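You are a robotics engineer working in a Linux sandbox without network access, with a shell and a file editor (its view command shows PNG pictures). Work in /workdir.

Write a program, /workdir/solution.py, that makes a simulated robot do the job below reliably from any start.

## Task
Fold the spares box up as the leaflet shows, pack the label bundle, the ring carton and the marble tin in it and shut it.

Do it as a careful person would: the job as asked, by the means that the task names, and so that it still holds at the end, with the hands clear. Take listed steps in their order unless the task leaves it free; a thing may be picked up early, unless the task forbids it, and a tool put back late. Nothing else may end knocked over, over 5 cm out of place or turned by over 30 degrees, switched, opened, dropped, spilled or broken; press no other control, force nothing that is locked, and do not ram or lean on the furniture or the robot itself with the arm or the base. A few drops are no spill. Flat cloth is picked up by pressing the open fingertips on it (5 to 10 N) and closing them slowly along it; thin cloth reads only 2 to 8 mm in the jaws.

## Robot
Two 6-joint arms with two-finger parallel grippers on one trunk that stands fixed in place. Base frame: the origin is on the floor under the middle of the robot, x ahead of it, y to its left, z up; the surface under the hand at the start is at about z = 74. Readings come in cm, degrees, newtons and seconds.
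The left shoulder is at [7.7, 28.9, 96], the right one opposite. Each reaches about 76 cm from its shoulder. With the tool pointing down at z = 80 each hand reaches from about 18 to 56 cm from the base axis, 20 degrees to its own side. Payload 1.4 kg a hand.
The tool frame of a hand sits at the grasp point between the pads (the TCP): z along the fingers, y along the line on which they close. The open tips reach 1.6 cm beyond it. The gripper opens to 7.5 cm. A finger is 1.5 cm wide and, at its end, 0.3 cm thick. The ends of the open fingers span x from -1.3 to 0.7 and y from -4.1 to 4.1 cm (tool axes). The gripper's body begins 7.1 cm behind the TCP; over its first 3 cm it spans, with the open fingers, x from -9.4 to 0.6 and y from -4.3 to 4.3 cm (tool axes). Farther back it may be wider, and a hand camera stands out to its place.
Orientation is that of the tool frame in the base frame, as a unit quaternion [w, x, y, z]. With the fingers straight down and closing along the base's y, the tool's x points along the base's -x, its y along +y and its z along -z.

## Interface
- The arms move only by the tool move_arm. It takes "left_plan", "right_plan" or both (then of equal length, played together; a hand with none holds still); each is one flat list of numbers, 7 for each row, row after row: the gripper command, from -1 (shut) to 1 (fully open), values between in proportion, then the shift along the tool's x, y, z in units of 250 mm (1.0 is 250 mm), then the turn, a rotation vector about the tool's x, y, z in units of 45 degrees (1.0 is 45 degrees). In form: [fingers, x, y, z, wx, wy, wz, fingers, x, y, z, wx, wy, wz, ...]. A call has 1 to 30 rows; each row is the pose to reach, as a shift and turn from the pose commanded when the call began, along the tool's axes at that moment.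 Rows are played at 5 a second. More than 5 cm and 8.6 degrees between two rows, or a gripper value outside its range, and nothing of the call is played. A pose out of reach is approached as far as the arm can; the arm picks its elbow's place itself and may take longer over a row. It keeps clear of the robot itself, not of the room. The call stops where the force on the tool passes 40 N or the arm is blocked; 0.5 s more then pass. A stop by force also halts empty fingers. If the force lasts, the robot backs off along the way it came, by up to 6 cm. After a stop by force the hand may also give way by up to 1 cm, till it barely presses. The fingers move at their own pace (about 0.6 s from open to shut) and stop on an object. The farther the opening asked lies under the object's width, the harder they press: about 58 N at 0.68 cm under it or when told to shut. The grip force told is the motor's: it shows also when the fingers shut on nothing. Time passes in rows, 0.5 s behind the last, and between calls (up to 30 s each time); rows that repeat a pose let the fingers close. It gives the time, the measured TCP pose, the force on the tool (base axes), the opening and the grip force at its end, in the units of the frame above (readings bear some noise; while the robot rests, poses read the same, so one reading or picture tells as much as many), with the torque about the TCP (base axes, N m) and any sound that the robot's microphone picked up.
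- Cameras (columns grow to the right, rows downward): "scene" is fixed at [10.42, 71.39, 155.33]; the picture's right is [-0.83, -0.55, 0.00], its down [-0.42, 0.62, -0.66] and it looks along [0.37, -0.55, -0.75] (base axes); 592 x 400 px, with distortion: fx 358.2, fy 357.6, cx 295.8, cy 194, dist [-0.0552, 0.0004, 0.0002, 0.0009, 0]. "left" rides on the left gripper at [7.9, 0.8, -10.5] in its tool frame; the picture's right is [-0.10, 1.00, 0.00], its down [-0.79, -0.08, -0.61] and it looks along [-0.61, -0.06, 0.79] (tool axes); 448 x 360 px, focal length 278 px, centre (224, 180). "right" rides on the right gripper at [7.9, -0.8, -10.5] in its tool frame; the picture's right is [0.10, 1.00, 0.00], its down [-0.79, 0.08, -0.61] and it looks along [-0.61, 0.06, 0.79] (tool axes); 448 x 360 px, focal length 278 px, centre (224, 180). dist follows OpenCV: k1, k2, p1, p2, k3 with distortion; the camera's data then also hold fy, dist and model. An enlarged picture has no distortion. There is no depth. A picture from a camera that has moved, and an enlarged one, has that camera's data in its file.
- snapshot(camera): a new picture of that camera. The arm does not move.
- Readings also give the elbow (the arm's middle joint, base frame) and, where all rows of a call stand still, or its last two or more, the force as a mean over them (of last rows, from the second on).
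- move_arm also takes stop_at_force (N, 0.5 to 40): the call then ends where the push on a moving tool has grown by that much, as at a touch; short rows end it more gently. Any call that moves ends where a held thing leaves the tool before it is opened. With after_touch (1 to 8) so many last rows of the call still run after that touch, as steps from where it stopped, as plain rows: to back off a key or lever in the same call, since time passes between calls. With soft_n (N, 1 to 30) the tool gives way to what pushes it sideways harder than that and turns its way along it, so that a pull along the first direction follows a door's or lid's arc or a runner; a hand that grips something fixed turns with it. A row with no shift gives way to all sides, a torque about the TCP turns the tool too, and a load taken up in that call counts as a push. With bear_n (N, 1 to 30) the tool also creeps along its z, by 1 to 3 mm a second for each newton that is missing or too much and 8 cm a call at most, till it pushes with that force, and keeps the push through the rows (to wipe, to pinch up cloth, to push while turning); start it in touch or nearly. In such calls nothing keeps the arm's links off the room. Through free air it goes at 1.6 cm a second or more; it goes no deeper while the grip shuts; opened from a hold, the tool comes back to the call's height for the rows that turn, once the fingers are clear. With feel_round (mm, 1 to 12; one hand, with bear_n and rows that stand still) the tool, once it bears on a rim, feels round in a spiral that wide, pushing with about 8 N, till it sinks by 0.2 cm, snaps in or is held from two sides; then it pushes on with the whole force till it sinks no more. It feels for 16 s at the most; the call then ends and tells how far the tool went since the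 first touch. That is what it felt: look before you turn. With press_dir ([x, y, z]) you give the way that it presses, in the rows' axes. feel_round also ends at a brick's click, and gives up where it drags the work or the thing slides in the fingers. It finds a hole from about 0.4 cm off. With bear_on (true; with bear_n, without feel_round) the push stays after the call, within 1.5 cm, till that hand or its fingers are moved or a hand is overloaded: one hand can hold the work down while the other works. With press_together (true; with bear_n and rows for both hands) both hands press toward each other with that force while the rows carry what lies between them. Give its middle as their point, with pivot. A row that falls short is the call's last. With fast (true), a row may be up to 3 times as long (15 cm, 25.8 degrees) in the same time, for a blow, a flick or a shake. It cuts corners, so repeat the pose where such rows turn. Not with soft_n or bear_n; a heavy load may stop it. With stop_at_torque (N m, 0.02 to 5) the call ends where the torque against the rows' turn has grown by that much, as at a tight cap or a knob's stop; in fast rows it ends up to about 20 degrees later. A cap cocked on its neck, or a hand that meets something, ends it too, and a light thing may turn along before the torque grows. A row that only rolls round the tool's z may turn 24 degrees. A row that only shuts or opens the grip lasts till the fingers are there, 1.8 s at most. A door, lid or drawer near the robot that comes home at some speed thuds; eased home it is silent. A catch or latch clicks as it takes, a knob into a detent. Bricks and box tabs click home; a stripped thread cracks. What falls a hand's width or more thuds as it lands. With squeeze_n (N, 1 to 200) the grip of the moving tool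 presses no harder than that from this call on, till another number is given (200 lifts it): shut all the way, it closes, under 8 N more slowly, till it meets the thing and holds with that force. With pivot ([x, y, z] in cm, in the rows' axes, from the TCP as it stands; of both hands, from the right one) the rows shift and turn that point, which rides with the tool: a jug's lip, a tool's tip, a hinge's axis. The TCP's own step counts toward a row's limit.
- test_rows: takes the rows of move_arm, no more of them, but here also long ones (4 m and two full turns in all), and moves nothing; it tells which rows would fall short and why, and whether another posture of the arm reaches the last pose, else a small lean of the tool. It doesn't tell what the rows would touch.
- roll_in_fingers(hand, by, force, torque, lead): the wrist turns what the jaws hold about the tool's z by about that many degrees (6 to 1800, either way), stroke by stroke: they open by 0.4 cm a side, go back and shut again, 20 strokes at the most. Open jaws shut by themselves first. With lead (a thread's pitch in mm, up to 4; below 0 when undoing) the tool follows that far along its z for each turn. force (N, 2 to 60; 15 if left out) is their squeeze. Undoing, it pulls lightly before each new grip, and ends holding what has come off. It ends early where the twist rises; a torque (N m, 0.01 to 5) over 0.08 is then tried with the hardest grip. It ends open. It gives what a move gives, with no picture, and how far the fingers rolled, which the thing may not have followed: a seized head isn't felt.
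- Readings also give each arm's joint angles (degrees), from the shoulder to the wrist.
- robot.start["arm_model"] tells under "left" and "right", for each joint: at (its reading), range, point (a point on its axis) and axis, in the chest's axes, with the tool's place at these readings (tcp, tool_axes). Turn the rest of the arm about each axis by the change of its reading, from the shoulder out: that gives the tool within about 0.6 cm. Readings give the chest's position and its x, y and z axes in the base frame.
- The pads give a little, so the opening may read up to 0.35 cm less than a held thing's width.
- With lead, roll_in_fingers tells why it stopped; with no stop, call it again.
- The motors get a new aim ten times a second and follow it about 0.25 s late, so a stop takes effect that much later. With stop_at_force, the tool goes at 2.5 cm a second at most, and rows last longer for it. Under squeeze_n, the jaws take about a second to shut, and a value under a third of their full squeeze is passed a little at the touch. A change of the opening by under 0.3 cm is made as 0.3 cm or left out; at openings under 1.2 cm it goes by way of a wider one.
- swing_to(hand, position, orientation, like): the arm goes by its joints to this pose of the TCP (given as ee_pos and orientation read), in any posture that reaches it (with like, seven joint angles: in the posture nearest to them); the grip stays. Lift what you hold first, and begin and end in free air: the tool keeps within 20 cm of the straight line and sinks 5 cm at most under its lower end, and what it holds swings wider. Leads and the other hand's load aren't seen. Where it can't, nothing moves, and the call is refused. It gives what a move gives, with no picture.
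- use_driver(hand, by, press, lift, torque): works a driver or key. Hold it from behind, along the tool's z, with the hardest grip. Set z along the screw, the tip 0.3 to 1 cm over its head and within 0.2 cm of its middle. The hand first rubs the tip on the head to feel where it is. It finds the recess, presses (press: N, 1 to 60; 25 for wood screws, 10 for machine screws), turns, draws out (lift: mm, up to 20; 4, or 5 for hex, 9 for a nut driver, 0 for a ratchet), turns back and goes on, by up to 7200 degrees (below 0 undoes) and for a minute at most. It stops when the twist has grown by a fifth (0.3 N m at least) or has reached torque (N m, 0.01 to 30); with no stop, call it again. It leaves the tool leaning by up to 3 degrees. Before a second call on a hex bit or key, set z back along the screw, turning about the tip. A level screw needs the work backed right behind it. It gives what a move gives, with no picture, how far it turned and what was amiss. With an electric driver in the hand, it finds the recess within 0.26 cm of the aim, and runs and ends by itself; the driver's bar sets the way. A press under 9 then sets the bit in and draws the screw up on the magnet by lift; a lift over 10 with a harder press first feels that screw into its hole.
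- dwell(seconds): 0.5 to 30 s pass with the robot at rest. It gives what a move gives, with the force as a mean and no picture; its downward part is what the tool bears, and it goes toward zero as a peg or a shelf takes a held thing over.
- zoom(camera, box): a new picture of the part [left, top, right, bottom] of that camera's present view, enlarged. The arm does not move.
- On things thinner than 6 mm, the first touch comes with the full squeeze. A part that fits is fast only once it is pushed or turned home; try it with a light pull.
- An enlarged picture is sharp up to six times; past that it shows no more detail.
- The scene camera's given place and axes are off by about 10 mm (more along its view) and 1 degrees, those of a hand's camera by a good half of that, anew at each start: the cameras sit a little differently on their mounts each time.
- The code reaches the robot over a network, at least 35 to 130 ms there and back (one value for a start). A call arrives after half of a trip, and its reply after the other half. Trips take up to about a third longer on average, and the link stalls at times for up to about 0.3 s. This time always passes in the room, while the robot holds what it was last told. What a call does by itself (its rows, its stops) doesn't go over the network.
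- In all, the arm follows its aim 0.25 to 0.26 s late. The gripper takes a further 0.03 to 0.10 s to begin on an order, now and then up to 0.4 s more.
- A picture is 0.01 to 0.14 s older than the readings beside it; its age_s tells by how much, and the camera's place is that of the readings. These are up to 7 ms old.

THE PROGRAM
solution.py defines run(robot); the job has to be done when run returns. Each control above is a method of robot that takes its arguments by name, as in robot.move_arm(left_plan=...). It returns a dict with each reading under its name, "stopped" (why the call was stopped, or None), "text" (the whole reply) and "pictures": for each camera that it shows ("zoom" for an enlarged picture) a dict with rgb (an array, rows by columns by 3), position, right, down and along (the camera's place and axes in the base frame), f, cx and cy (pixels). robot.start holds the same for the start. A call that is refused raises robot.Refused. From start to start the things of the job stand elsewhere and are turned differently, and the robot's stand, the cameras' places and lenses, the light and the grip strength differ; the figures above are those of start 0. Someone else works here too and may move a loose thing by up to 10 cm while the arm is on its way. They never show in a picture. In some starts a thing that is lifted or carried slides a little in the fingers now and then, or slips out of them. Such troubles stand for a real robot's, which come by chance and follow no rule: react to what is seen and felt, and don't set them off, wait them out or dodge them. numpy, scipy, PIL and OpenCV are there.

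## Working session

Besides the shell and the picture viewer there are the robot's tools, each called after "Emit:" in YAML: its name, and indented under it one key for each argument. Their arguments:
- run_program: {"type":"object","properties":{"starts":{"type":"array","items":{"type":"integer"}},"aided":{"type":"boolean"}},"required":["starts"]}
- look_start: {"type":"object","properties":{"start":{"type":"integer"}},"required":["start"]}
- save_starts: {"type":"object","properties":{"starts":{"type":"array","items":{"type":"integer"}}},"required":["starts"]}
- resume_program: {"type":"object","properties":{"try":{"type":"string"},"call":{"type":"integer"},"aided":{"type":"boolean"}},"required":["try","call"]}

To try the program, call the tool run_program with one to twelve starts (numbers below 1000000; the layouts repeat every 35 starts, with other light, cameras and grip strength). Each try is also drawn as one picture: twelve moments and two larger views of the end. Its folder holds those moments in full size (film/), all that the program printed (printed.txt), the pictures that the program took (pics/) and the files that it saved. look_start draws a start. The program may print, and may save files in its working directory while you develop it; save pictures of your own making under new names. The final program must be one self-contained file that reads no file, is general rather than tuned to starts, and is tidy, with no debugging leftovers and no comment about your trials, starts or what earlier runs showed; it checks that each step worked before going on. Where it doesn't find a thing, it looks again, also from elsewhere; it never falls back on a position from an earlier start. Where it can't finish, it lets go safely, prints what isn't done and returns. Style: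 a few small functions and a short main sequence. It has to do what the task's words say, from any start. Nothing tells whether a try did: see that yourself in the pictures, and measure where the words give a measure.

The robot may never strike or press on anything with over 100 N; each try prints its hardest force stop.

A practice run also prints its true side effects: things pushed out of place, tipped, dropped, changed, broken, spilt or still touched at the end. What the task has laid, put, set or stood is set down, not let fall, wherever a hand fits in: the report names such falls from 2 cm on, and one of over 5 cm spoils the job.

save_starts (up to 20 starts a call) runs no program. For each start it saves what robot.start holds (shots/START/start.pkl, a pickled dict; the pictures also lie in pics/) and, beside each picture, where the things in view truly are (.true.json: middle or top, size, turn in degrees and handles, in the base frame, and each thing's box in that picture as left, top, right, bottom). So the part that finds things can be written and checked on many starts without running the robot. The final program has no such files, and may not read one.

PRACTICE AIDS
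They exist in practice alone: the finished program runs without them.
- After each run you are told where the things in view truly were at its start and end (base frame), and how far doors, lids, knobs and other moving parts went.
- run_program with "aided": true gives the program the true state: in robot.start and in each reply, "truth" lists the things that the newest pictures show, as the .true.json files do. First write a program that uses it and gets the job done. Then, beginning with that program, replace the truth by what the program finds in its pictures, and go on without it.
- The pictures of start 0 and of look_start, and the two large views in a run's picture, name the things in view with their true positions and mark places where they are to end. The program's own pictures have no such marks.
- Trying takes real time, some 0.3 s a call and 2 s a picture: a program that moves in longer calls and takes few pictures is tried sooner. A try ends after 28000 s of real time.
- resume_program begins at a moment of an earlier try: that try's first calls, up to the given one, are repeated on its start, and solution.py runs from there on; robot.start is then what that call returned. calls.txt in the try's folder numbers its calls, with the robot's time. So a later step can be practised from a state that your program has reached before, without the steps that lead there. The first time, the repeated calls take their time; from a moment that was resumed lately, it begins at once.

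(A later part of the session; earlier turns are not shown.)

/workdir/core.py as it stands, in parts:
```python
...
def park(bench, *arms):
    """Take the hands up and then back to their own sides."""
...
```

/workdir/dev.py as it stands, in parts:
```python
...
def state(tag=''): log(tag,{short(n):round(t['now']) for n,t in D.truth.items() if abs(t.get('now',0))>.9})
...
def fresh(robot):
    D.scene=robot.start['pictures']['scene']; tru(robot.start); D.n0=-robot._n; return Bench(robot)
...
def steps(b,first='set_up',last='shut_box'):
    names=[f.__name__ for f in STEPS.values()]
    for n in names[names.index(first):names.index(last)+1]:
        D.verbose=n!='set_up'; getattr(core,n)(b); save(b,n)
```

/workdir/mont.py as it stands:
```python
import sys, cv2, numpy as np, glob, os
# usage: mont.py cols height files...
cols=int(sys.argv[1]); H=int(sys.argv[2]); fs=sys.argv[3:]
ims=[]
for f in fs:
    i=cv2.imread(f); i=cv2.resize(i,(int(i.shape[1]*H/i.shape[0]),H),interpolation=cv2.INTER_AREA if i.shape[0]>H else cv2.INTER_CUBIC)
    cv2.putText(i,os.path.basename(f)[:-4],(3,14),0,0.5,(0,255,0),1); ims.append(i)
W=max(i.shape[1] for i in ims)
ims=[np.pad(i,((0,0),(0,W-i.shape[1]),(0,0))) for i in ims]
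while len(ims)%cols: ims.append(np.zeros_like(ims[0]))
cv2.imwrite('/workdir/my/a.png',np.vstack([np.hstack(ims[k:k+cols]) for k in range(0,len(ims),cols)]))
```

```bash
cd /workdir; cat parts/1_geo.py; cat parts/2_vis.py | head -150
```

```text
"""Fold the spares box as its leaflet shows, pack the three things in it and shut it.

Lengths are in cm, angles in degrees, forces in N. The box frame has its origin under the middle
of the box's floor, x across the box and y toward the lid.
"""
from collections import namedtuple
from contextlib import suppress
from functools import partial
from itertools import product

import cv2
import numpy as np
from scipy.optimize import least_squares
from scipy.spatial.transform import Rotation

TABLE = 74.0
UP = np.array([0.0, 0.0, 1.0])


class Stuck(Exception):
    """A step of the job could not be done."""


# ---------------------------------------------------------------- frames

def turn(vector):
    """The rotation matrix of a rotation vector."""
    return Rotation.from_rotvec(np.radians(vector)).as_matrix()


def turned(matrix):
    """The rotation vector of a rotation matrix."""
    return np.degrees(Rotation.from_matrix(matrix).as_rotvec())


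def heading(angle):
    return np.array([np.cos(np.radians(angle)), np.sin(np.radians(angle)), 0.0])


def bearing(vector):
    return np.degrees(np.arctan2(vector[1], vector[0]))


def wrap(angle):
    return (angle + 180) % 360 - 180


class Frame:
    """A rigid motion; call it to map points."""

    def __init__(self, R=np.eye(3), t=(0, 0, 0)):
        self.R, self.t = np.asarray(R, float), np.asarray(t, float)

    def __call__(self, *point):
        return np.asarray(point[0] if len(point) == 1 else point, float) @ self.R.T + self.t

    def __matmul__(self, other):
        return Frame(self.R @ other.R, self(other.t))

    @property
    def inv(self):
        return Frame(self.R.T, -self.R.T @ self.t)

    @property
    def yaw(self):
        return bearing(self.R[:, 0])

    def toward(self, other, share):
        return Frame(self.R @ turn(share * turned(self.R.T @ other.R)), self.t + share * (other.t - self.t))


def on_table(x, y, yaw):
    return Frame(turn(yaw * UP), (x, y, TABLE))


def pointing(roll, lean=0.0, toward=0.0):
    """Fingers down with the tool's x along the bearing roll, their tips then swung toward a bearing."""
    return turn(lean * heading(toward - 90)) @ turn(roll * UP) @ np.diag([1.0, -1.0, -1.0])


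# ---------------------------------------------------------------- the arms' geometry

SHOULDER = {"left": np.array([6.0, 30.0, 96.0]), "right": np.array([6.0, -30.0, 96.0])}
UPPER_ARM, FOREARM, WRIST, CRANK = 26.4, 25.22, 7.39, 13.76
HAND = np.array([4.43, 0.0, 16.63])
LOWEST = np.array([-140, -88, 22, -88, -88, -118])
HIGHEST = np.array([140, 118, 175, 88, 88, 118])
HAND_CORNERS = np.array([(x, s * y, z) for s in (-1, 1) for x, y, z in (
    (0.6, 4, 1.6), (0.6, 6.2, -4), (-9.2, 6.2, -4), (-9.2, 6.2, -7), (0.6, 6.2, -7), (9.5, 2, -10.5), (9.9, 1.8, -12.9))])
CHEST = (16.6, 88)


def joints_for(side, tool):
    """The joint angles that give a tool frame; a place out of reach gives a straight arm."""
    wrist = tool(-HAND) - SHOULDER[side]
    swing = bearing(wrist)
    out, along = heading(swing), tool.R[:, 2]
    pitch = np.arctan2(along @ out, along[2]) % (2 * np.pi)
    r, z = wrist @ out - 2.0 - WRIST * np.sin(pitch), wrist[2] - WRIST * np.cos(pitch)
    elbow = np.arccos(np.clip((r * r + z * z - UPPER_ARM ** 2 - FOREARM ** 2) / (2 * UPPER_ARM * FOREARM), -1, 1))
    lift = np.arctan2(r, z) - np.arctan2(FOREARM * np.sin(elbow), UPPER_ARM + FOREARM * np.cos(elbow))
    normal = out * np.cos(pitch) - UP * np.sin(pitch)
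    roll = np.arctan2(np.cross(normal, tool.R[:, 0]) @ along, normal @ tool.R[:, 0])
    tilt = np.arcsin(np.clip(along @ heading(swing + 90), -1, 1))
    return np.degrees([0, lift, elbow, pitch - lift - elbow, tilt, roll]) + [swing, 0, CRANK, -CRANK, 0, 0]


def chain(side, joints):
    """The tool frame at these joint angles, each joint's axis and a point on it."""
    out, across = heading(joints[0]), heading(joints[0] + 90)
    pitch, (tilt, roll) = sum(joints[1:4]), np.radians(joints[4:])

    def way(angle):
        return out * np.sin(np.radians(angle)) + UP * np.cos(np.radians(angle))

    links = [SHOULDER[side], 2.0 * out, UPPER_ARM * way(joints[1]), FOREARM * way(joints[1] + joints[2] - CRANK),
             WRIST * way(pitch), np.zeros(3)]
    points, normal = np.cumsum(links, axis=0), way(pitch + 90)
    z = way(pitch) * np.cos(tilt) + across * np.sin(tilt)
    x = normal * np.cos(roll) + np.cross(z, normal) * np.sin(roll)
    R = np.column_stack([x, np.cross(z, x), z])
    return Frame(R, points[-1] + R @ HAND), np.array([UP, across, across, across, -normal, z]), points


def leeway(side, tool):
    """How far the joints stay from their limits at this tool frame."""
    joints = joints_for(side, tool)
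    return min(np.min(joints - LOWEST), np.min(HIGHEST - joints))


def clear_of_chest(tool):
    """The tool frame, moved forward as far as the robot needs to keep the hand off its chest."""
    corners = tool(HAND_CORNERS)
    return Frame(t=(np.max(CHEST[0] - corners[corners[:, 2] < CHEST[1], 0], initial=0), 0, 0)) @ tool


# ---------------------------------------------------------------- the box's shape

CARD = 0.27
Panel = namedtuple("Panel", "parent hinge axis corners")


def both(corners):
    """Complete the corners of a panel that is symmetric about the box's middle line."""
    return corners + [(-x, y) for x, y in reversed(corners)]


def box_panels():
    """The blank's panels in flat box coordinates, each after its parent; -1 is the near side."""
    panels = {
        "floor": Panel(None, (0, 0), (1, 0), both([(10.15, -7.9), (10.15, 7.9)])),
        "front": Panel("floor", (0, -7.9), (-1, 0), both([(10.2, -13.23), (10.2, -7.9)])),
        "top": Panel("front", (0, -13.23), (-1, 0), both([(9.95, -13.92), (9.95, -13.23)])),
        "inner": Panel("top", (0, -13.92), (-1, 0), both(
            [(3.9, -19.1), (4.1, -19.4), (7.1, -19.4), (7.3, -19.1), (9.7, -19.1), (9.93, -13.92)])),
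        "back": Panel("floor", (0, 7.9), (1, 0), both([(10.1, 7.9), (10.1, 13.19)])),
        "lid": Panel("back", (0, 13.19), (1, 0), both([(9.7, 13.19), (9.7, 27.92)])),
        "flap": Panel("lid", (0, 27.92), (1, 0), both([(9.3, 27.92), (8.3, 32.35)])),
    }
    ear = [(10.4, 7.57), (15.3, 7.57), (15.3, 11.5), (14.3, 13.45), (10.4, 13.45)]
    wing = [(9.7, 13.7), (11.3, 14.6), (12.8, 16.3), (14.15, 18.6), (14.15, 25.4), (9.7, 27.2)]
    for s in (-1, 1):
        side = [(10.15, -7.57), (15.45, -7.57), (15.45, 7.57), (10.15, 7.57)]
        panels["side", s] = Panel("floor", (s * 10.15, 0), (0, -s), [(s * x, y) for x, y in side][::s])
        panels["wing", s] = Panel("lid", (s * 9.7, 0), (0, -s), [(s * x, y) for x, y in wing][::s])
        for e in (-1, 1):
            panels["ear", s, e] = Panel(("side", s), (0, e * 7.57), (e, 0), [(s * x, e * y) for x, y in ear][::s * e])
    return panels


PANELS = box_panels()


def folded(angles):
    """For each panel, the frame that takes its flat coordinates to where these hinge angles put it."""
    frames = {None: Frame()}
    turns = turn([angles.get(name, 0) * np.array([*panel.axis, 0.0]) for name, panel in PANELS.items()])
    for (name, panel), R in zip(PANELS.items(), turns):
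        pivot = np.array([*panel.hinge, CARD / 2])
        frames[name] = frames[panel.parent] @ Frame(R, pivot - R @ pivot)
    return np.array([frames[name].R for name in PANELS]), np.array([frames[name].t for name in PANELS])


def bounds(corners):
    """The eight lines (outward normal, offset) that bound a panel, taken as convex."""
    hull = cv2.convexHull(np.float32(corners))[:, 0]
    sides = np.roll(hull, -1, axis=0) - hull
    outward = np.c_[sides[:, 1], -sides[:, 0]] / np.linalg.norm(sides, axis=1)[:, None]
    return np.resize(np.c_[outward, (hull * outward).sum(1)], (8, 3)).T


BOUNDS = np.array([bounds(panel.corners) for panel in PANELS.values()])


def within(points, margin=0.0):
    """For each panel, which flat points lie in it when it is grown by a margin."""
    return (points[..., :2] @ BOUNDS[:, :2] - BOUNDS[:, 2:]).max(-1) < margin


def panel_edges(step=0.5):
    """Points along the cut edges and creases: their panel, the panel beyond (-1 for none), flat place and outward normal."""
    found = []
    for number, panel in enumerate(PANELS.values()):
        corners = np.array(panel.corners)
        for a, b in zip(corners, np.roll(corners, -1, axis=0)):
            length = np.linalg.norm(b - a)
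            count, normal = round(length / step), np.array([b[1] - a[1], a[0] - b[0]]) / length
            found += [(number, *(a + (b - a) * (k + 0.5) / count), CARD / 2, *normal, 0) for k in range(count if length > 0.5 else 0)]
    owners, points, normals = np.array(found)[:, 0].astype(int), np.array(found)[:, 1:4], np.array(found)[:, 4:]
    beyond = within(points + 0.05 * normals) & (np.arange(len(PANELS))[:, None] != owners)
    beyond = np.where(beyond.any(0), beyond.argmax(0), -1)
    return [part[beyond < owners] for part in (owners, beyond, points, normals)]


EDGE_PANEL, EDGE_BEYOND, EDGE_POINT, EDGE_NORMAL = panel_edges()


def place_points(frames, owners, points):
    return np.einsum("nij,nj->ni", frames[0][owners], points) + frames[1][owners]


def from_panels(frames, point):
    """A point of the box frame in each panel's flat coordinates."""
    return np.einsum("pji,pj->pi", frames[0], point - frames[1])


def card_depth(frames, eye, points, margin=0.0):
    """Where rays from the eye through points first meet the card: 1 is at the point, infinity nowhere."""
    start, rays = from_panels(frames, eye)[:, None], (points - eye) @ frames[0]
    share = (CARD / 2 - start[..., 2]) / np.where(abs(rays[..., 2]) < 1e-6, 1e-6, rays[..., 2])
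    return np.where((share > 0) & within(start + share[..., None] * rays, margin), share, np.inf).min(0)


# ---------------------------------------------------------------- pictures

def stated_camera(picture):
    return Frame(np.column_stack([picture["right"], picture["down"], picture["along"]]), picture["position"])


def pixels(picture, points):
    """Where points, given in the camera's frame, show in its picture."""
    x, y = (points[..., k] / np.maximum(points[..., 2], 0.1) for k in (0, 1))
    if "dist" in picture:
        k1, k2, p1, p2, k3 = picture["dist"]
        r = np.minimum(x * x + y * y, 2)
        gain = 1 + r * (k1 + r * (k2 + r * k3))
        x, y = x * gain + 2 * p1 * x * y + p2 * (r + 2 * x * x), y * gain + p1 * (r + 2 * y * y) + 2 * p2 * x * y
    return np.stack([picture["f"] * x + picture["cx"], picture.get("fy", picture["f"]) * y + picture["cy"]], -1)


def sample(image, at, border=cv2.BORDER_CONSTANT):
    at = at.astype(np.float32)
    return cv2.remap(image, at[..., 0], at[..., 1], cv2.INTER_LINEAR, borderMode=border)


def blurred(image, blur):
    return cv2.GaussianBlur(np.float32(image), (0, 0), blur)


def brightness(picture):
    """The picture's log brightness, less its greyness, so that the card stands out from whatever lies behind it."""
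    rgb = blurred(picture["rgb"], 0.8)
    return np.log(np.maximum(rgb[..., 0] + 0.5 * rgb[..., 1] - 0.8 * rgb[..., 2], 0) + 8)


def brown_parts(picture):
    """Where the picture is brown, as card and table are, and not grey, as the robot is."""
    rgb = blurred(picture["rgb"], 0.8) + 4
    return cv2.erode(np.float32((rgb[..., 0] - rgb[..., 2]) / (rgb[..., 0] + rgb[..., 2]) > 0.13), np.ones((3, 3)))


FINGER_HULL = np.array([(x, y, z) for x, z, thick in ((0.7, 1.7, 0.5), (-1.3, 1.7, 0.5), (0.7, -5.5, 2.5), (-9.6, -5.5, 2.5))
                        for y in (0, thick)])


def past_fingers(picture, mount, width):
    """Where a hand's picture isn't taken up by the hand itself."""
    clear = np.ones(picture["rgb"].shape[:2], np.float32)
    clear[int(0.75 * len(clear)):] = 0
    for s in (-1, 1):
        corners = pixels(picture, mount.inv((FINGER_HULL + (0, width / 2, 0)) * (1, s, 1)))
        cv2.fillConvexPoly(clear, cv2.convexHull(np.int32(corners)), 0)
    return cv2.erode(clear, np.ones((11, 11)))


def slopes(light, usable, blur, floor):
```

```bash
cd /workdir; ls runs/136_start48/pics | grep png | tr '\n' ' '; echo; cat runs/136_start48/printed.txt; grep -n -i -E "stop|block|click" runs/136_start48/calls.txt | cut -c1-200 | head -20; head -5 runs/136_start48/calls.txt | cut -c1-200
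```

```text
000_left.png 000_right.png 000_scene.png 002_left.png 006_right.png 009_right.png 011_right.png 013_right.png 016_right.png 018_right.png 020_right.png 023_right.png 027_right.png 029_right.png 032_right.png 034_right.png 036_right.png 038_right.png 041_right.png 044_left.png 053_left.png 061_left.png 063_left.png 066_left.png 068_left.png 071_left.png 073_left.png 076_left.png 078_left.png 081_left.png 085_right.png 087_right.png 089_right.png 092_right.png 094_right.png 096_right.png 099_right.png 101_right.png 105_left.png 106_right.png 138_left.png 139_right.png 146_left.png 147_right.png 171_left.png 172_right.png 185_left.png 186_right.png 198_left.png 199_right.png 209_left.png 210_right.png 220_left.png 221_right.png 231_left.png 232_right.png 242_left.png 243_right.png 269_left.png 270_right.png 285_left.png 286_right.png 302_left.png 303_right.png 322_left.png 323_right.png 330_left.png 331_right.png 346_left.png 347_right.png 362_left.png 363_right.png 379_left.png 380_right.png 403_left.png 404_right.png 421_left.png 422_right.png 439_left.png 440_right.png 448_left.png 449_right.png 457_left.png 458_right.png 464_left.png 465_right.png 479_left.png 480_right.png 495_left.png 496_right.png 507_left.png 508_right.png 524_left.png 525_right.png 557_left.png 558_right.png 571_left.png 572_right.png 575_right.png 578_right.png 580_right.png 582_right.png 593_left.png 594_right.png 596_right.png 598_right.png 601_right.png 603_right.png 605_right.png 607_right.png 609_right.png 620_left.png 622_right.png 624_right.png 626_right.png 629_right.png 631_right.png 641_left.png 642_right.png 644_right.png 669_left.png 670_right.png 
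A step was broken off: stopped in row 12 (right hand): the arm was blocked; the commanded pose is now the measured one
A step was broken off: stopped in row 12 (right hand): the arm was blocked; the commanded pose is now the measured one
A step was broken off: the inner wall has caught on something
1 3.3 s move_arm
2 3.4 s snapshot
3 6.3 s move_arm
4 9.1 s move_arm
5 9.2 s snapshot
```

```bash
cd /workdir; P=runs/136_start48/pics; python3 mont.py 4 270 $P/242_left.png $P/243_right.png $P/269_left.png $P/270_right.png $P/285_left.png $P/286_right.png $P/302_left.png $P/303_right.png $P/322_left.png $P/323_right.png $P/330_left.png $P/331_right.png $P/346_left.png $P/347_right.png $P/362_left.png $P/363_right.png; cp my/a.png my/a1.png; python3 mont.py 4 270 $P/379_left.png $P/380_right.png $P/403_left.png $P/404_right.png $P/421_left.png $P/422_right.png $P/439_left.png $P/440_right.png $P/448_left.png $P/449_right.png $P/457_left.png $P/458_right.png $P/464_left.png $P/465_right.png $P/479_left.png $P/480_right.png
```

```text
(no output)
```

View /workdir/my/a1.png

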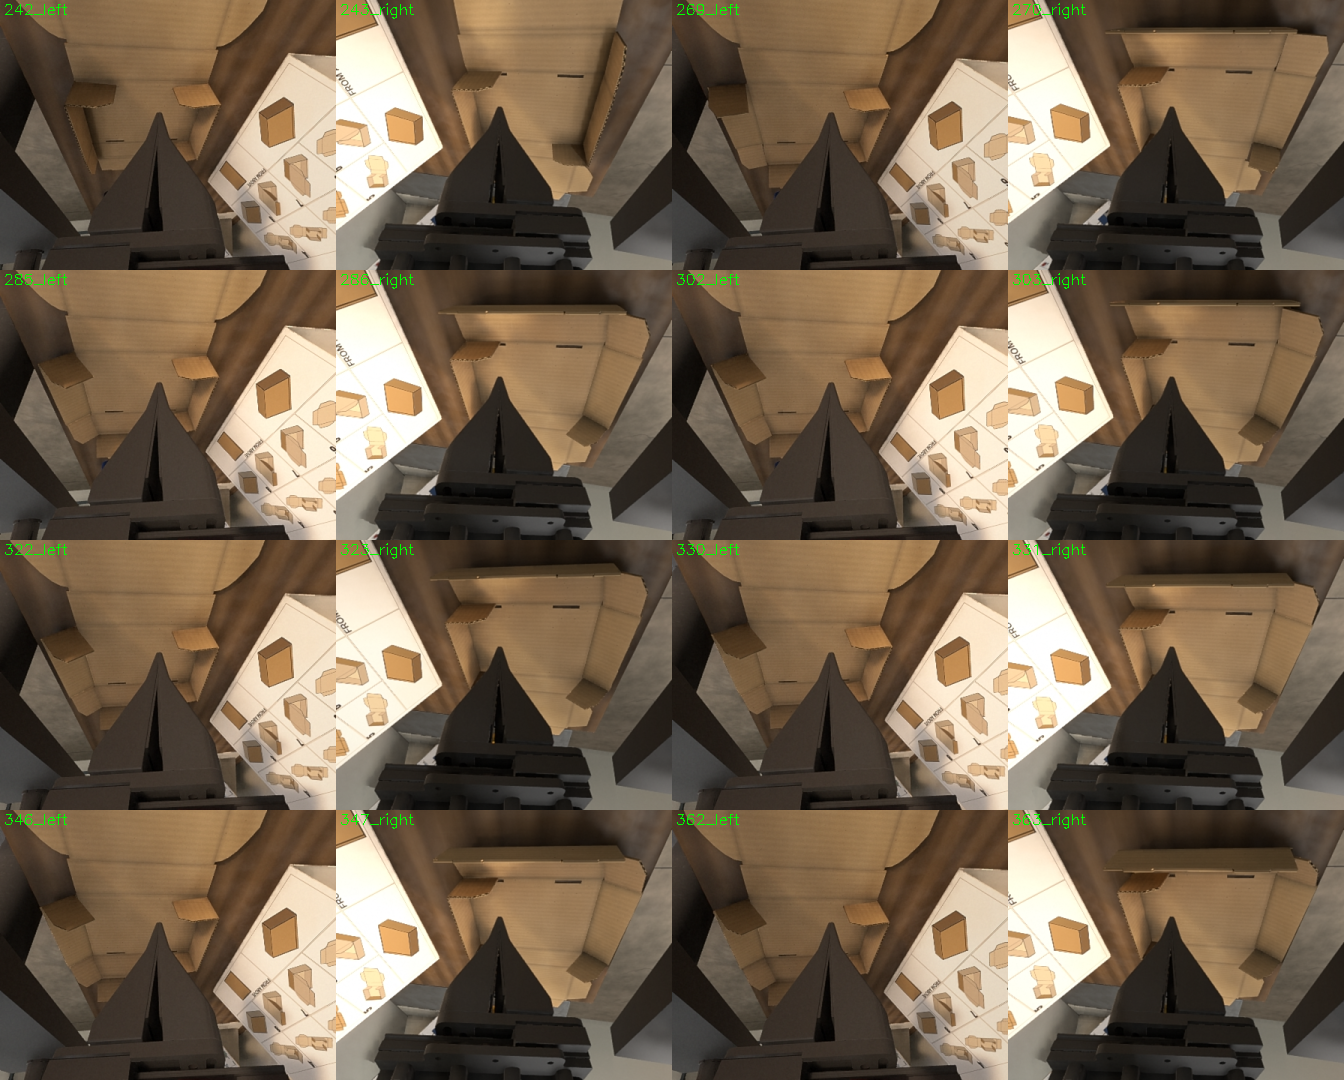

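View /workdir/my/a.png

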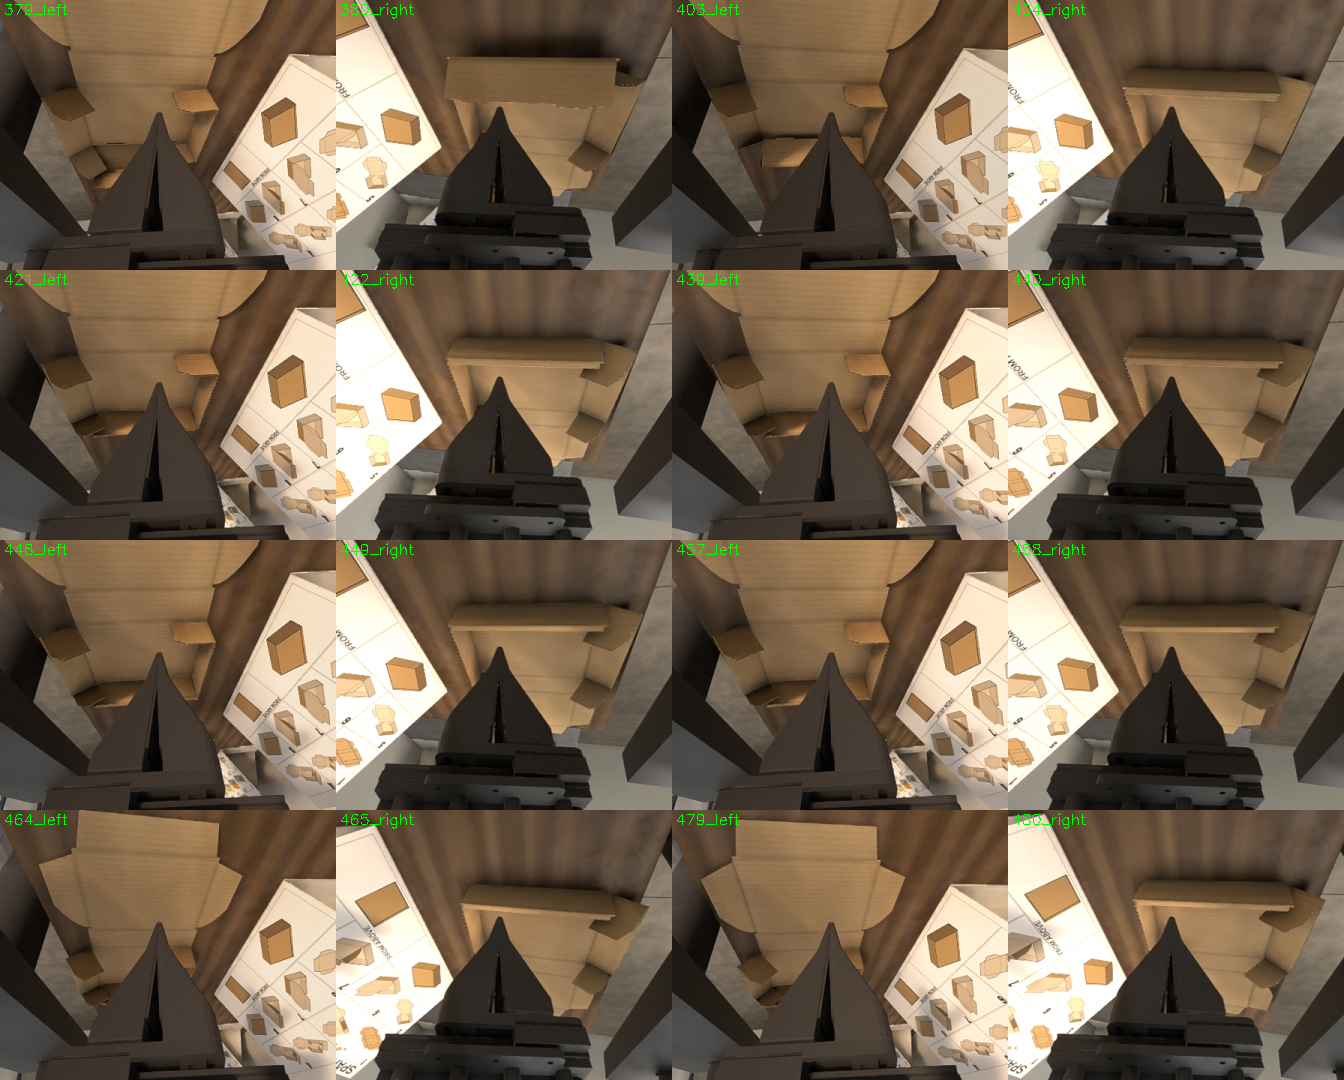

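```bash
cd /workdir; P=runs/136_start48/pics; python3 mont.py 4 300 $P/171_left.png $P/172_right.png $P/185_left.png $P/186_right.png $P/198_left.png $P/199_right.png $P/209_left.png $P/210_right.png $P/220_left.png $P/221_right.png $P/231_left.png $P/232_right.png $P/242_left.png $P/243_right.png; sed -n 170,245p runs/136_start48/calls.txt | awk '{printf "%s:%s:%s ", $1,$2,substr($4,1,4)}'; cat dev.py | head -120
```

```text
170:357.3:move 171:360.5:move 172:360.6:snap 173:360.6:snap 174:369.0:move 175:373.4:move 176:375.1:move 177:378.3:move 178:379.9:dwel 179:383.1:move 180:386.7:move 181:389.9:move 182:389.9:snap 183:390.0:snap 184:398.6:move 185:403.0:move 186:404.7:move 187:407.7:move 188:409.3:dwel 189:412.5:move 190:416.1:move 191:419.3:move 192:419.3:snap 193:419.4:snap 194:427.6:move 195:432.1:move 196:433.9:move 197:436.9:move 198:438.5:dwel 199:441.6:move 200:445.4:move 201:448.6:move 202:448.7:snap 203:448.8:snap 204:458.1:move 205:459.9:move 206:463.1:move 207:465.9:move 208:467.1:move 209:468.2:move 210:474.5:move 211:476.9:move 212:479.2:move 213:482.4:move 214:484.8:move 215:486.6:move 216:492.3:move 217:493.9:dwel 218:497.3:move 219:498.7:move 220:500.3:move 221:502.9:move 222:503.7:swin 223:504.5:swin 224:506.7:move 225:511.3:move 226:511.3:snap 227:511.4:snap 228:524.9:move 229:526.7:move 230:529.9:move 231:531.8:move 232:534.2:move 233:536.6:move 234:538.4:move 235:544.0:move 236:545.6:dwel 237:548.6:move 238:551.4:move 239:556.6:move 240:561.2:move 241:561.2:snap 242:561.3:snap 243:574.2:move 244:576.0:move 245:579.4:move import sys,pickle,numpy as np,cv2,traceback,time
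import core; from core import *
np.set_printoptions(precision=2,suppress=True,linewidth=200)
_log=open('log.txt','w')
def log(*a): print(*a,file=_log,flush=True)
def fm(v): return ','.join('%.1f'%x for x in v)
class D: truth={}; verbose=True; last=None; n0=0
def short(n): return ''.join(w[0] for w in n.split())+('d' if n=='lid' else '')
def tru(r):
    T={t['name'].replace('spares box ',''):t for t in r.get('truth',[])}
    if T: D.now=T; D.truth.update(T)
def angs():
    x=D.now.get('spares box'); s=f"[{fm(x['centre'][:2])} {x['yaw']:g}{' T%g'%x['tilt'] if x['tilt'] else ''}] " if x else ''
    ch=[]
    for n,t in D.now.items():
        if 'now' in t and abs(t['now']-D.shown.get(n,0))>0.9: ch.append(short(n)+'=%.0f'%t['now']); D.shown[n]=t['now']
    if s==D.shown.get(0): s=''
    elif s: D.shown[0]=s
    return s+' '.join(ch)
D.shown={}; D.now={}
_take=Bench.take; _mb=Bench.move_both; _pic=Bench.picture; _wait=Bench.wait
def ideal(a):
    j=joints_for(a.side,a.goal.tool); return j-bent(j,a.flaws)
def take(b,r):
    tru(r); D.last=r; _take(b,r)
    for l in r['text'].split('\n'):
        if any(w in l.lower() for w in ('click','thud','sound','crack','heard')): log('SOUND',l[:150])
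    if MOCK:
        for a in (b.left,b.right): a.joints=ideal(a)
    return r
def caller():
    f=sys._getframe(2)
    while f.f_code.co_name in ('move','work'): f=f.f_back
    return f.f_code.co_name[:9]
def mb(b,routes,**k):
    try: told=_mb(b,routes,**k)
    except Stuck as e: log('STUCK',str(e)[:200],[l[-110:] for l in D.last['text'].split('\n') if 'short' in l]); why(b,routes); raise
    if D.verbose and b.box is not None and caller() not in ('survey','park'):
        log(D.n0+b.robot._n,caller(),*[f"{a.side[0]} {fm(b.box.inv(a.tip()))} e{fm(b.box.R.T@(a.tip()-a.goal.tool(0,0,TIP)))} F{','.join('%.0f'%v for v in b.box.R.T@a.force)} w{a.width:.1f}" for a in routes],angs())
    return told
D.rows={}; _plan=Arm.plan
def plan(a,rows): D.rows[a.side]=rows; return _plan(a,rows)
Arm.plan=plan
def why(b,routes):
    import re,coll; m=re.search(r'\(row (\d+): the arm would meet',D.last['text'])
    if not m: return
    P={a.side:(D.rows[a.side][int(m.group(1))-1] if a in routes else D.rows[a.side][-1])[0] for a in (b.left,b.right)}
    log('model gap',coll.dist(*[coll.parts(h,P[h].t,P[h].R,7.5) for h in P]),*[h[0]+' '+fm(P[h].t)+' j'+fm(joints_for(h,P[h])) for h in P])
def pic(b,c):
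    r=b.robot.snapshot(camera=c); tru(r); p=r['pictures'][c]
    D.pics.append(dict(cam=c,pic=p,camera=getattr(b,c).camera if c!='scene' else None,box=b.box,angles=dict(b.angles),truth=dict(D.now),n=D.n0+b.robot._n,hands={a.side:(a.tool,a.width) for a in (b.left,b.right)}))
    x=angs()
    if x and D.verbose: log('  pic',x)
    return p
def wait(b,s):
    r=_wait(b,s)
    if D.verbose: log('wait',angs())
    return r
D.pics=[]
Bench.take=take; Bench.move_both=mb; Bench.picture=pic; Bench.wait=wait
def see(b,tag='',c=(0,0,3),r=20):
    p=D.scene; Y=stated_camera(p).inv(b.box(*c)); u,v=pixels(p,Y); w=p['f']*r/Y[2]
    x=b.robot.zoom(camera='scene',box=[int(max(0,u-w)),int(max(0,v-w*.67)),int(min(592,u+w)),int(min(400,v+w*.67))]); tru(x)
    if not MOCK: D.pics.append(dict(cam='zoom',pic=x['pictures']['zoom'],box=b.box,angles=dict(b.angles),truth=dict(D.truth),n=D.n0+b.robot._n,hands={a.side:(a.tool,a.width) for a in (b.left,b.right)}))
    log('see',tag,angs())
def state(tag=''): log(tag,{short(n):round(t['now']) for n,t in D.truth.items() if abs(t.get('now',0))>.9})
def save(b,tag):
    r=b.robot; b.robot=None; n=D.n0+r._n; pickle.dump((b,D.scene,n,D.truth),open(f'ck_{tag}.pkl','wb')); b.robot=r; log('CK',tag,n)
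def load(robot,path,call=None):
    b,D.scene,n,D.truth=pickle.load(open('/workdir/'+path,'rb')); b.robot=robot; b.stopped=None; b.clicks=getattr(b,"clicks",0); b.locked=getattr(b,"locked",()); D.n0=(call or n)-robot._n; b.take(robot.start); return b
def fresh(robot):
    D.scene=robot.start['pictures']['scene']; tru(robot.start); D.n0=-robot._n; return Bench(robot)
def truebox(b):
    t=D.truth['spares box']; return on_table(*t['centre'][:2],t['yaw'])
def guard(f):
    def run(robot):
        try: f(robot)
        except Exception: log(*[f'{f.name}:{f.lineno}' for f in traceback.extract_tb(sys.exc_info()[2])][1:],repr(sys.exc_info()[1])[:200])
        pickle.dump(D.pics,open('pics.pkl','wb'))
    return run
def mockup(b):
    import os
    b.box=on_table(float(os.environ.get('XC',37.5)),float(os.environ.get('YC',15)),0); park(b,b.left,b.right)
    if not os.environ.get('FF'): core.STIFFNESS[:]=1e9
MOCK=sys.argv[0].endswith('mock.py')

NAMES={'front wall':'front','wall top':'top','inner wall':'inner','back wall':'back','lid':'lid'}
def tname(n):
    w=n.split(); sg=-1 if 'left' in w else 1
    if 'side' in w: return ('side',sg)
    if 'ear' in w: return ('ear',sg,-1 if 'front' in w else 1)
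    if 'wing' in w: return ('wing',sg)
    if 'flap' in w: return 'flap'
    return NAMES.get(n)
def tangles(T=None): return {tname(n):t['now'] for n,t in (T or D.truth).items() if 'now' in t and tname(n)}
def cheat(b,tag=''):
    if MOCK: return
    see(b,tag)
    if not hasattr(b,'off'): b.off=b.box@truebox(b).inv; log('off',fm(b.box.t-truebox(b).t),b.box.yaw-truebox(b).yaw)
    b.box=b.off@truebox(b); b.angles=tangles()

def measure_cheat(b,pics):
    if MOCK: return
    for p in D.pics[-len(pics):]: p['survey']=True
    v=D.verbose; D.verbose=False; x=b.robot.zoom(camera='scene',box=[0,0,592,400]) if False else None
    if not hasattr(b,'off'): b.off=b.box@truebox(b).inv; log('off',fm(b.box.t-truebox(b).t),b.box.yaw-truebox(b).yaw)
    b.box=b.off@truebox(b); b.angles=tangles(); D.now=dict(D.truth); D.verbose=v
    for p,q in zip(D.pics[-len(pics):],pics): p['true']=(b.box,dict(b.angles)); p['pic']=q
    D.shown=dict(D.seen); log(D.n0+b.robot._n,'survey',angs()); D.seen=dict(D.shown)
D.seen={}

def auto(robot,pattern):
    import glob
    def gap(p):
        b=pickle.load(open(p,'rb'))[0]
        return sum(np.abs(a.joints-joints_for(a.side,pose_in(robot.start,a.side))).sum() for a in (b.left,b.right))
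    ps=sorted(glob.glob('/workdir/runs/'+pattern)); p=min(ps,key=gap); log('loaded',p[14:],'%.2f'%gap(p))
    b=load(robot,p[9:]); D.now=dict(D.truth); angs(); D.seen=dict(D.shown); return b

_ft=core.find_thing
```

View /workdir/my/a.png

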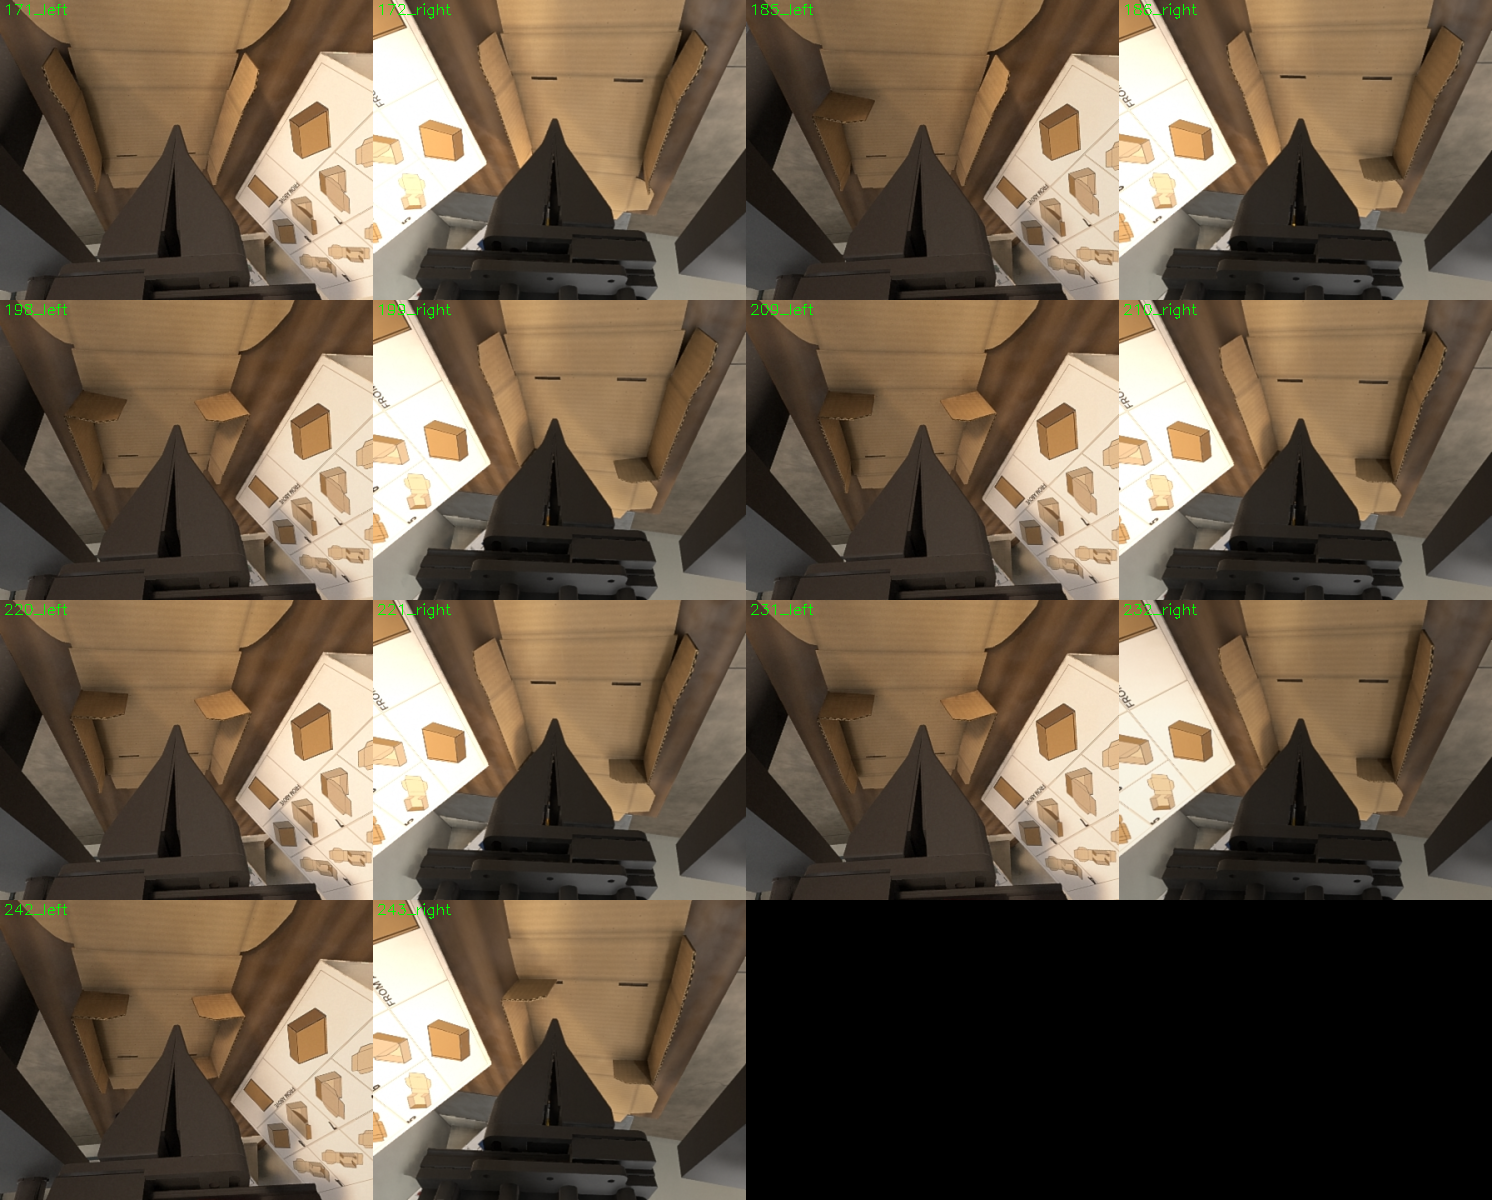

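```bash
cd /workdir; sed -n 120,200p dev.py; cat full.py; cat e8.py; cat res.sh; cat build.sh; sed -n 150,270p parts/2_vis.py
```

```text
_ft=core.find_thing
def ft(p,t,tol):
    f=_ft(p,t,tol); x=D.now.get(t.name)
    if f or D.verbose: log('  find',t.name[:5],fm([*f.t[:2],f.yaw]) if f else None,'true',fm([*x['centre'],x['yaw'],x['tilt']]) if x else None); return f
core.find_thing=ft
_fp=core.free_place
def fp(*a):
    f=_fp(*a); log('  target',fm(f.t[:2])); return f
core.free_place=fp
_room=core.room_on_table
def room(b,t,p):
    r=_room(b,t,p); np.save('room_%03d.npy'%(D.n0+b.robot._n),np.float16(r)); return r
core.room_on_table=room

_measure=core.measure_box
def nm(k): return k if isinstance(k,str) else k[0][0]+''.join('-+'[v>0] for v in k[1:])
def measure_log(b,pics,expected):
    if MOCK: return
    prior=(b.box,dict(b.angles)); f=_measure(b,pics,expected)
    for p,q in zip(D.pics[-len(pics):],pics): p['pic']=q; p['fit']=(b.box,dict(b.angles)); p['expected']=expected; p['locked']=b.locked
    if 'spares box' not in D.truth:
        log(D.n0+b.robot._n,'survey m%.0f'%f.merit,fm([*b.box.t[:2],b.box.yaw]),*['%s=%.0f'%(nm(k),v) for k,v in b.angles.items() if k in expected or abs(v-prior[1].get(k,0))>6]); return f
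    if not hasattr(b,'off'): b.off=b.box@truebox(b).inv; log('off',fm(b.box.t-truebox(b).t),b.box.yaw-truebox(b).yaw)
    tb=b.off@truebox(b); ta=tangles(); t=D.truth['spares box']
    for p in D.pics[-len(pics):]: p['true']=(tb,ta)
    e=np.r_[tb.inv(b.box.t)[:2],b.box.yaw-tb.yaw]
    log(D.n0+b.robot._n,'survey m%.0f'%f.merit,fm([*b.box.t[:2],b.box.yaw]),*(['ERR',fm(e)] if max(abs(e)/(.6,.6,1.8))>1 else []),*(['T%g'%t['tilt']] if t['tilt'] else []),
        *['%s=%.0f(%+.0f)'%(nm(k),v,b.angles.get(k,0)-v) for k,v in ta.items() if (k in expected and not(k[0]=='ear' and v<0)) or abs(b.angles.get(k,0)-v)>8 or abs(v-D.prev.get(k,0))>15]); D.prev=ta
    return f
D.prev={}
core.measure_box=measure_log
_tried=core.tried
def tried_log(b,step,*a):
    ok=_tried(b,step,*a)
    if not ok: log('NOTE broken off')
    return ok
core.tried=tried_log
def steps(b,first='set_up',last='shut_box'):
    names=[f.__name__ for f in STEPS.values()]
    for n in names[names.index(first):names.index(last)+1]:
        D.verbose=n!='set_up'; getattr(core,n)(b); save(b,n)
import sys; sys.path.insert(0,'/workdir')
from dev import *
@guard
def run(robot):
    b=fresh(robot); steps(b); park(b,b.left,b.right); state()
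import sys; sys.path.insert(0,'/workdir')
from dev import *
@guard
def run(robot):
    b=fresh(robot); D.verbose=False; find_blank(b); park(b,b.left); gauge(b,b.right,2.5); view_blank(b,b.left,0.5); save(b,'a'); D.verbose=True
    lay_out(b,TRAY_PLACE); park(b,b.left,b.right)
# res.sh PATTERN FIRST [LAST]
cat > /workdir/solution.py <<X
import sys; sys.path.insert(0,'/workdir')
from dev import *
@guard
def run(robot):
    b=auto(robot,'$1'); steps(b,'$2','${3:-shut_box}'); park(b,b.left,b.right); state()
X
cd /workdir; cat parts/*.py > core.py
def slopes(light, usable, blur, floor):
    """The direction in which the brightness grows, weakened where it hardly changes."""
    slope = np.dstack(np.gradient(blurred(light, blur)))
    return (slope * (usable / (np.linalg.norm(slope, axis=-1) + floor))[..., None]).astype(np.float32)


def rim(frames, eye):
    """The cut edges that the eye sees against the table: their panels, flat points and flat outward normals."""
    eyes = from_panels(frames, eye)[EDGE_PANEL] - EDGE_POINT
    facing = np.sign(eyes[:, 2]) * np.where((eyes * EDGE_NORMAL).sum(1) > 0, -1, 1)
    points = EDGE_POINT + np.outer(facing, UP) * CARD / 2
    free = np.isinf(card_depth(frames, eye, place_points(frames, EDGE_PANEL, EDGE_POINT + 0.45 * EDGE_NORMAL)))
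    return EDGE_PANEL[free], points[free], EDGE_NORMAL[free]


def search_blank(picture, camera):
    """The place of the flat blank that fits the picture best, and how well (0 to 1)."""
    scale, half = 1.5, 57
    x, y = np.meshgrid(np.arange(-10, 100, 1 / scale), np.arange(-45, 75, 1 / scale), indexing="ij")
    at = pixels(picture, camera.inv(np.dstack([x, y, np.full_like(x, TABLE)])))
    slope = slopes(sample(brightness(picture), at, cv2.BORDER_REPLICATE), sample(brown_parts(picture), at), 0.8, 0.06)
    _, points, normals = rim(folded({}), 100 * UP)
    found = []
    for yaw in range(-180, 180, 3):
        stencil, R = np.zeros((2 * half + 1, 2 * half + 1, 2), np.float32), turn(yaw * UP)
        cells = np.round(points @ R.T * scale).astype(int) + half
        np.add.at(stencil, (cells[:, 0], cells[:, 1]), -(normals @ R.T)[:, :2])
        score = sum(cv2.filter2D(slope[..., k], -1, stencil[..., k], borderType=cv2.BORDER_CONSTANT) for k in (0, 1))
        found.append((score.max() / len(points), x.flat[score.argmax()], y.flat[score.argmax()], yaw))
    score, *place = max(found)
    return on_table(*place), score


def nudged(frame, change):
    return Frame(turn(change[3:6]) @ frame.R, frame.t + change[:3])


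def in_picture(picture, camera, frames, edges):
    """Pixels of edge points and the outward normals there."""
    owners, points, normals = edges
    at, on, out = (pixels(picture, camera.inv(place_points(frames, owners, points + 0.1 * shift)))
                   for shift in (0, np.cross(UP, normals), normals))
    across = (on - at)[:, ::-1] * (1, -1)
    across /= np.linalg.norm(across, axis=1, keepdims=True) + 1e-9
    return at, across * np.sign(((out - at) * across).sum(1))[:, None]


def edge_offsets(light, clear, at, across, reach):
    """How far along each normal the picture falls from bright to dark, and where it clearly does."""
    steps = np.arange(-reach - 2, reach + 2.1, 0.5)
    lines = at[:, None] + steps[:, None] * across[:, None]
    values, usable, steps = sample(light, lines), sample(clear, lines) > 0.9, steps[2:-2]
    fall = np.where(usable[:, :-4] & usable[:, 4:], values[:, :-4] - values[:, 4:], 0)
    best = (fall * (1 - 0.5 * (steps / (reach + 1)) ** 2))[:, 1:-1].argmax(1) + 1
    a, b, c = (fall[np.arange(len(best)), best + k] for k in (-1, 0, 1))
    return steps[best] + 0.25 * np.clip((a - c) / np.minimum(a - 2 * b + c, -1e-6), -2, 2), (b > 0.07) & (a > 0) & (c > 0)


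def aim_camera(picture, camera, sweep=10):
    """Turn a roughly known camera (box frame) till the flat blank's outline lies on the picture's edges."""
    slope = slopes(brightness(picture), picture["clear"], 3, 0.02)[..., ::-1].copy()
    frames = folded({})
    edges = [part[::2] for part in rim(frames, camera.t)]
    swings = [(i, j) for i in range(-sweep, sweep + 1) for j in range(-sweep, sweep + 1)]
    found = []
    for twist in range(-8, 9, 2):
        R = camera.R @ turn([(i, j, twist) for i, j in swings])
        across = in_picture(picture, Frame(camera.R @ turn(twist * UP), camera.t), frames, edges)[1]
        score = -(sample(slope, pixels(picture, (edges[1] - camera.t) @ R)) * across).sum((1, 2))
        found.append((score.max(), R[score.argmax()]))
    return Frame(max(found, key=lambda item: item[0])[1], camera.t)


def fit_edges(picture, model, spread, reaches):
    """Fit the numbers that model turns into (camera in the box frame, panel frames) to the picture's edges.

    They are expected near zero, within spread. Gives them, their information matrix and the matched points' panels.
    """
    light, x, prior = brightness(picture), np.zeros(len(spread)), np.diag(1.0 / np.square(spread))
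    for reach in reaches:
        camera, frames = model(x)
        edges = rim(frames, camera.t)
        at, across = in_picture(picture, camera, frames, edges)
        offset, clear = edge_offsets(light, picture["clear"], at, across, reach)
        owners, points, target, across = edges[0][clear], edges[1][clear], ((at * across).sum(1) + offset)[clear], across[clear]

        def miss(x):
            camera, frames = model(x)
            return (pixels(picture, camera.inv(place_points(frames, owners, points))) * across).sum(1) - target

        error = miss(x)
        slope = np.array([(miss(x + 0.01 * step) - error) / 0.01 for step in np.eye(len(x))]).T
        change = np.zeros(len(x))
        for _ in range(5):
            weight = 0.25 / (1 + ((error + slope @ change) / (reach / 3)) ** 2) ** 2
            information = (slope.T * weight) @ slope
            change = -np.linalg.solve(information + prior, (slope.T * weight) @ error + prior @ x)
        x = x + change
    return x, information, owners[abs(miss(x)) < 1.5]


def fingertip_pixels(pictures):
    """Where the two open fingertips show: they stay grey while the brown ground behind them changes."""
    rgb = np.array([picture["rgb"] for picture in pictures], np.float32)
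    tint = blurred(np.percentile(rgb[..., 0] - rgb[..., 2], 70, axis=0), 0.7)
    tips = []
    for columns in (slice(85, 205), slice(240, 360)):
        part = tint[95:215, columns]
        grey = part < (np.median(part[:15]) + np.percentile(part, 3)) / 2.4
        labels = cv2.connectedComponents(grey.astype(np.uint8))[1]
        rows, cols = np.nonzero(labels == np.bincount(labels[-1][labels[-1] > 0]).argmax())
        tips.append((cols[rows < rows.min() + 5].mean() + columns.start, rows.min() + 95))
    return np.array(tips)
```

```bash
cd /workdir; cat > solution.py <<'X'
import sys; sys.path.insert(0,'/workdir')
from dev import *
@guard
def run(robot):
    b=fresh(robot); steps(b,'set_up','fold_ears'); park(b,b.left,b.right); state()
X
cp solution.py e9.py
```

```text
(no output)
```

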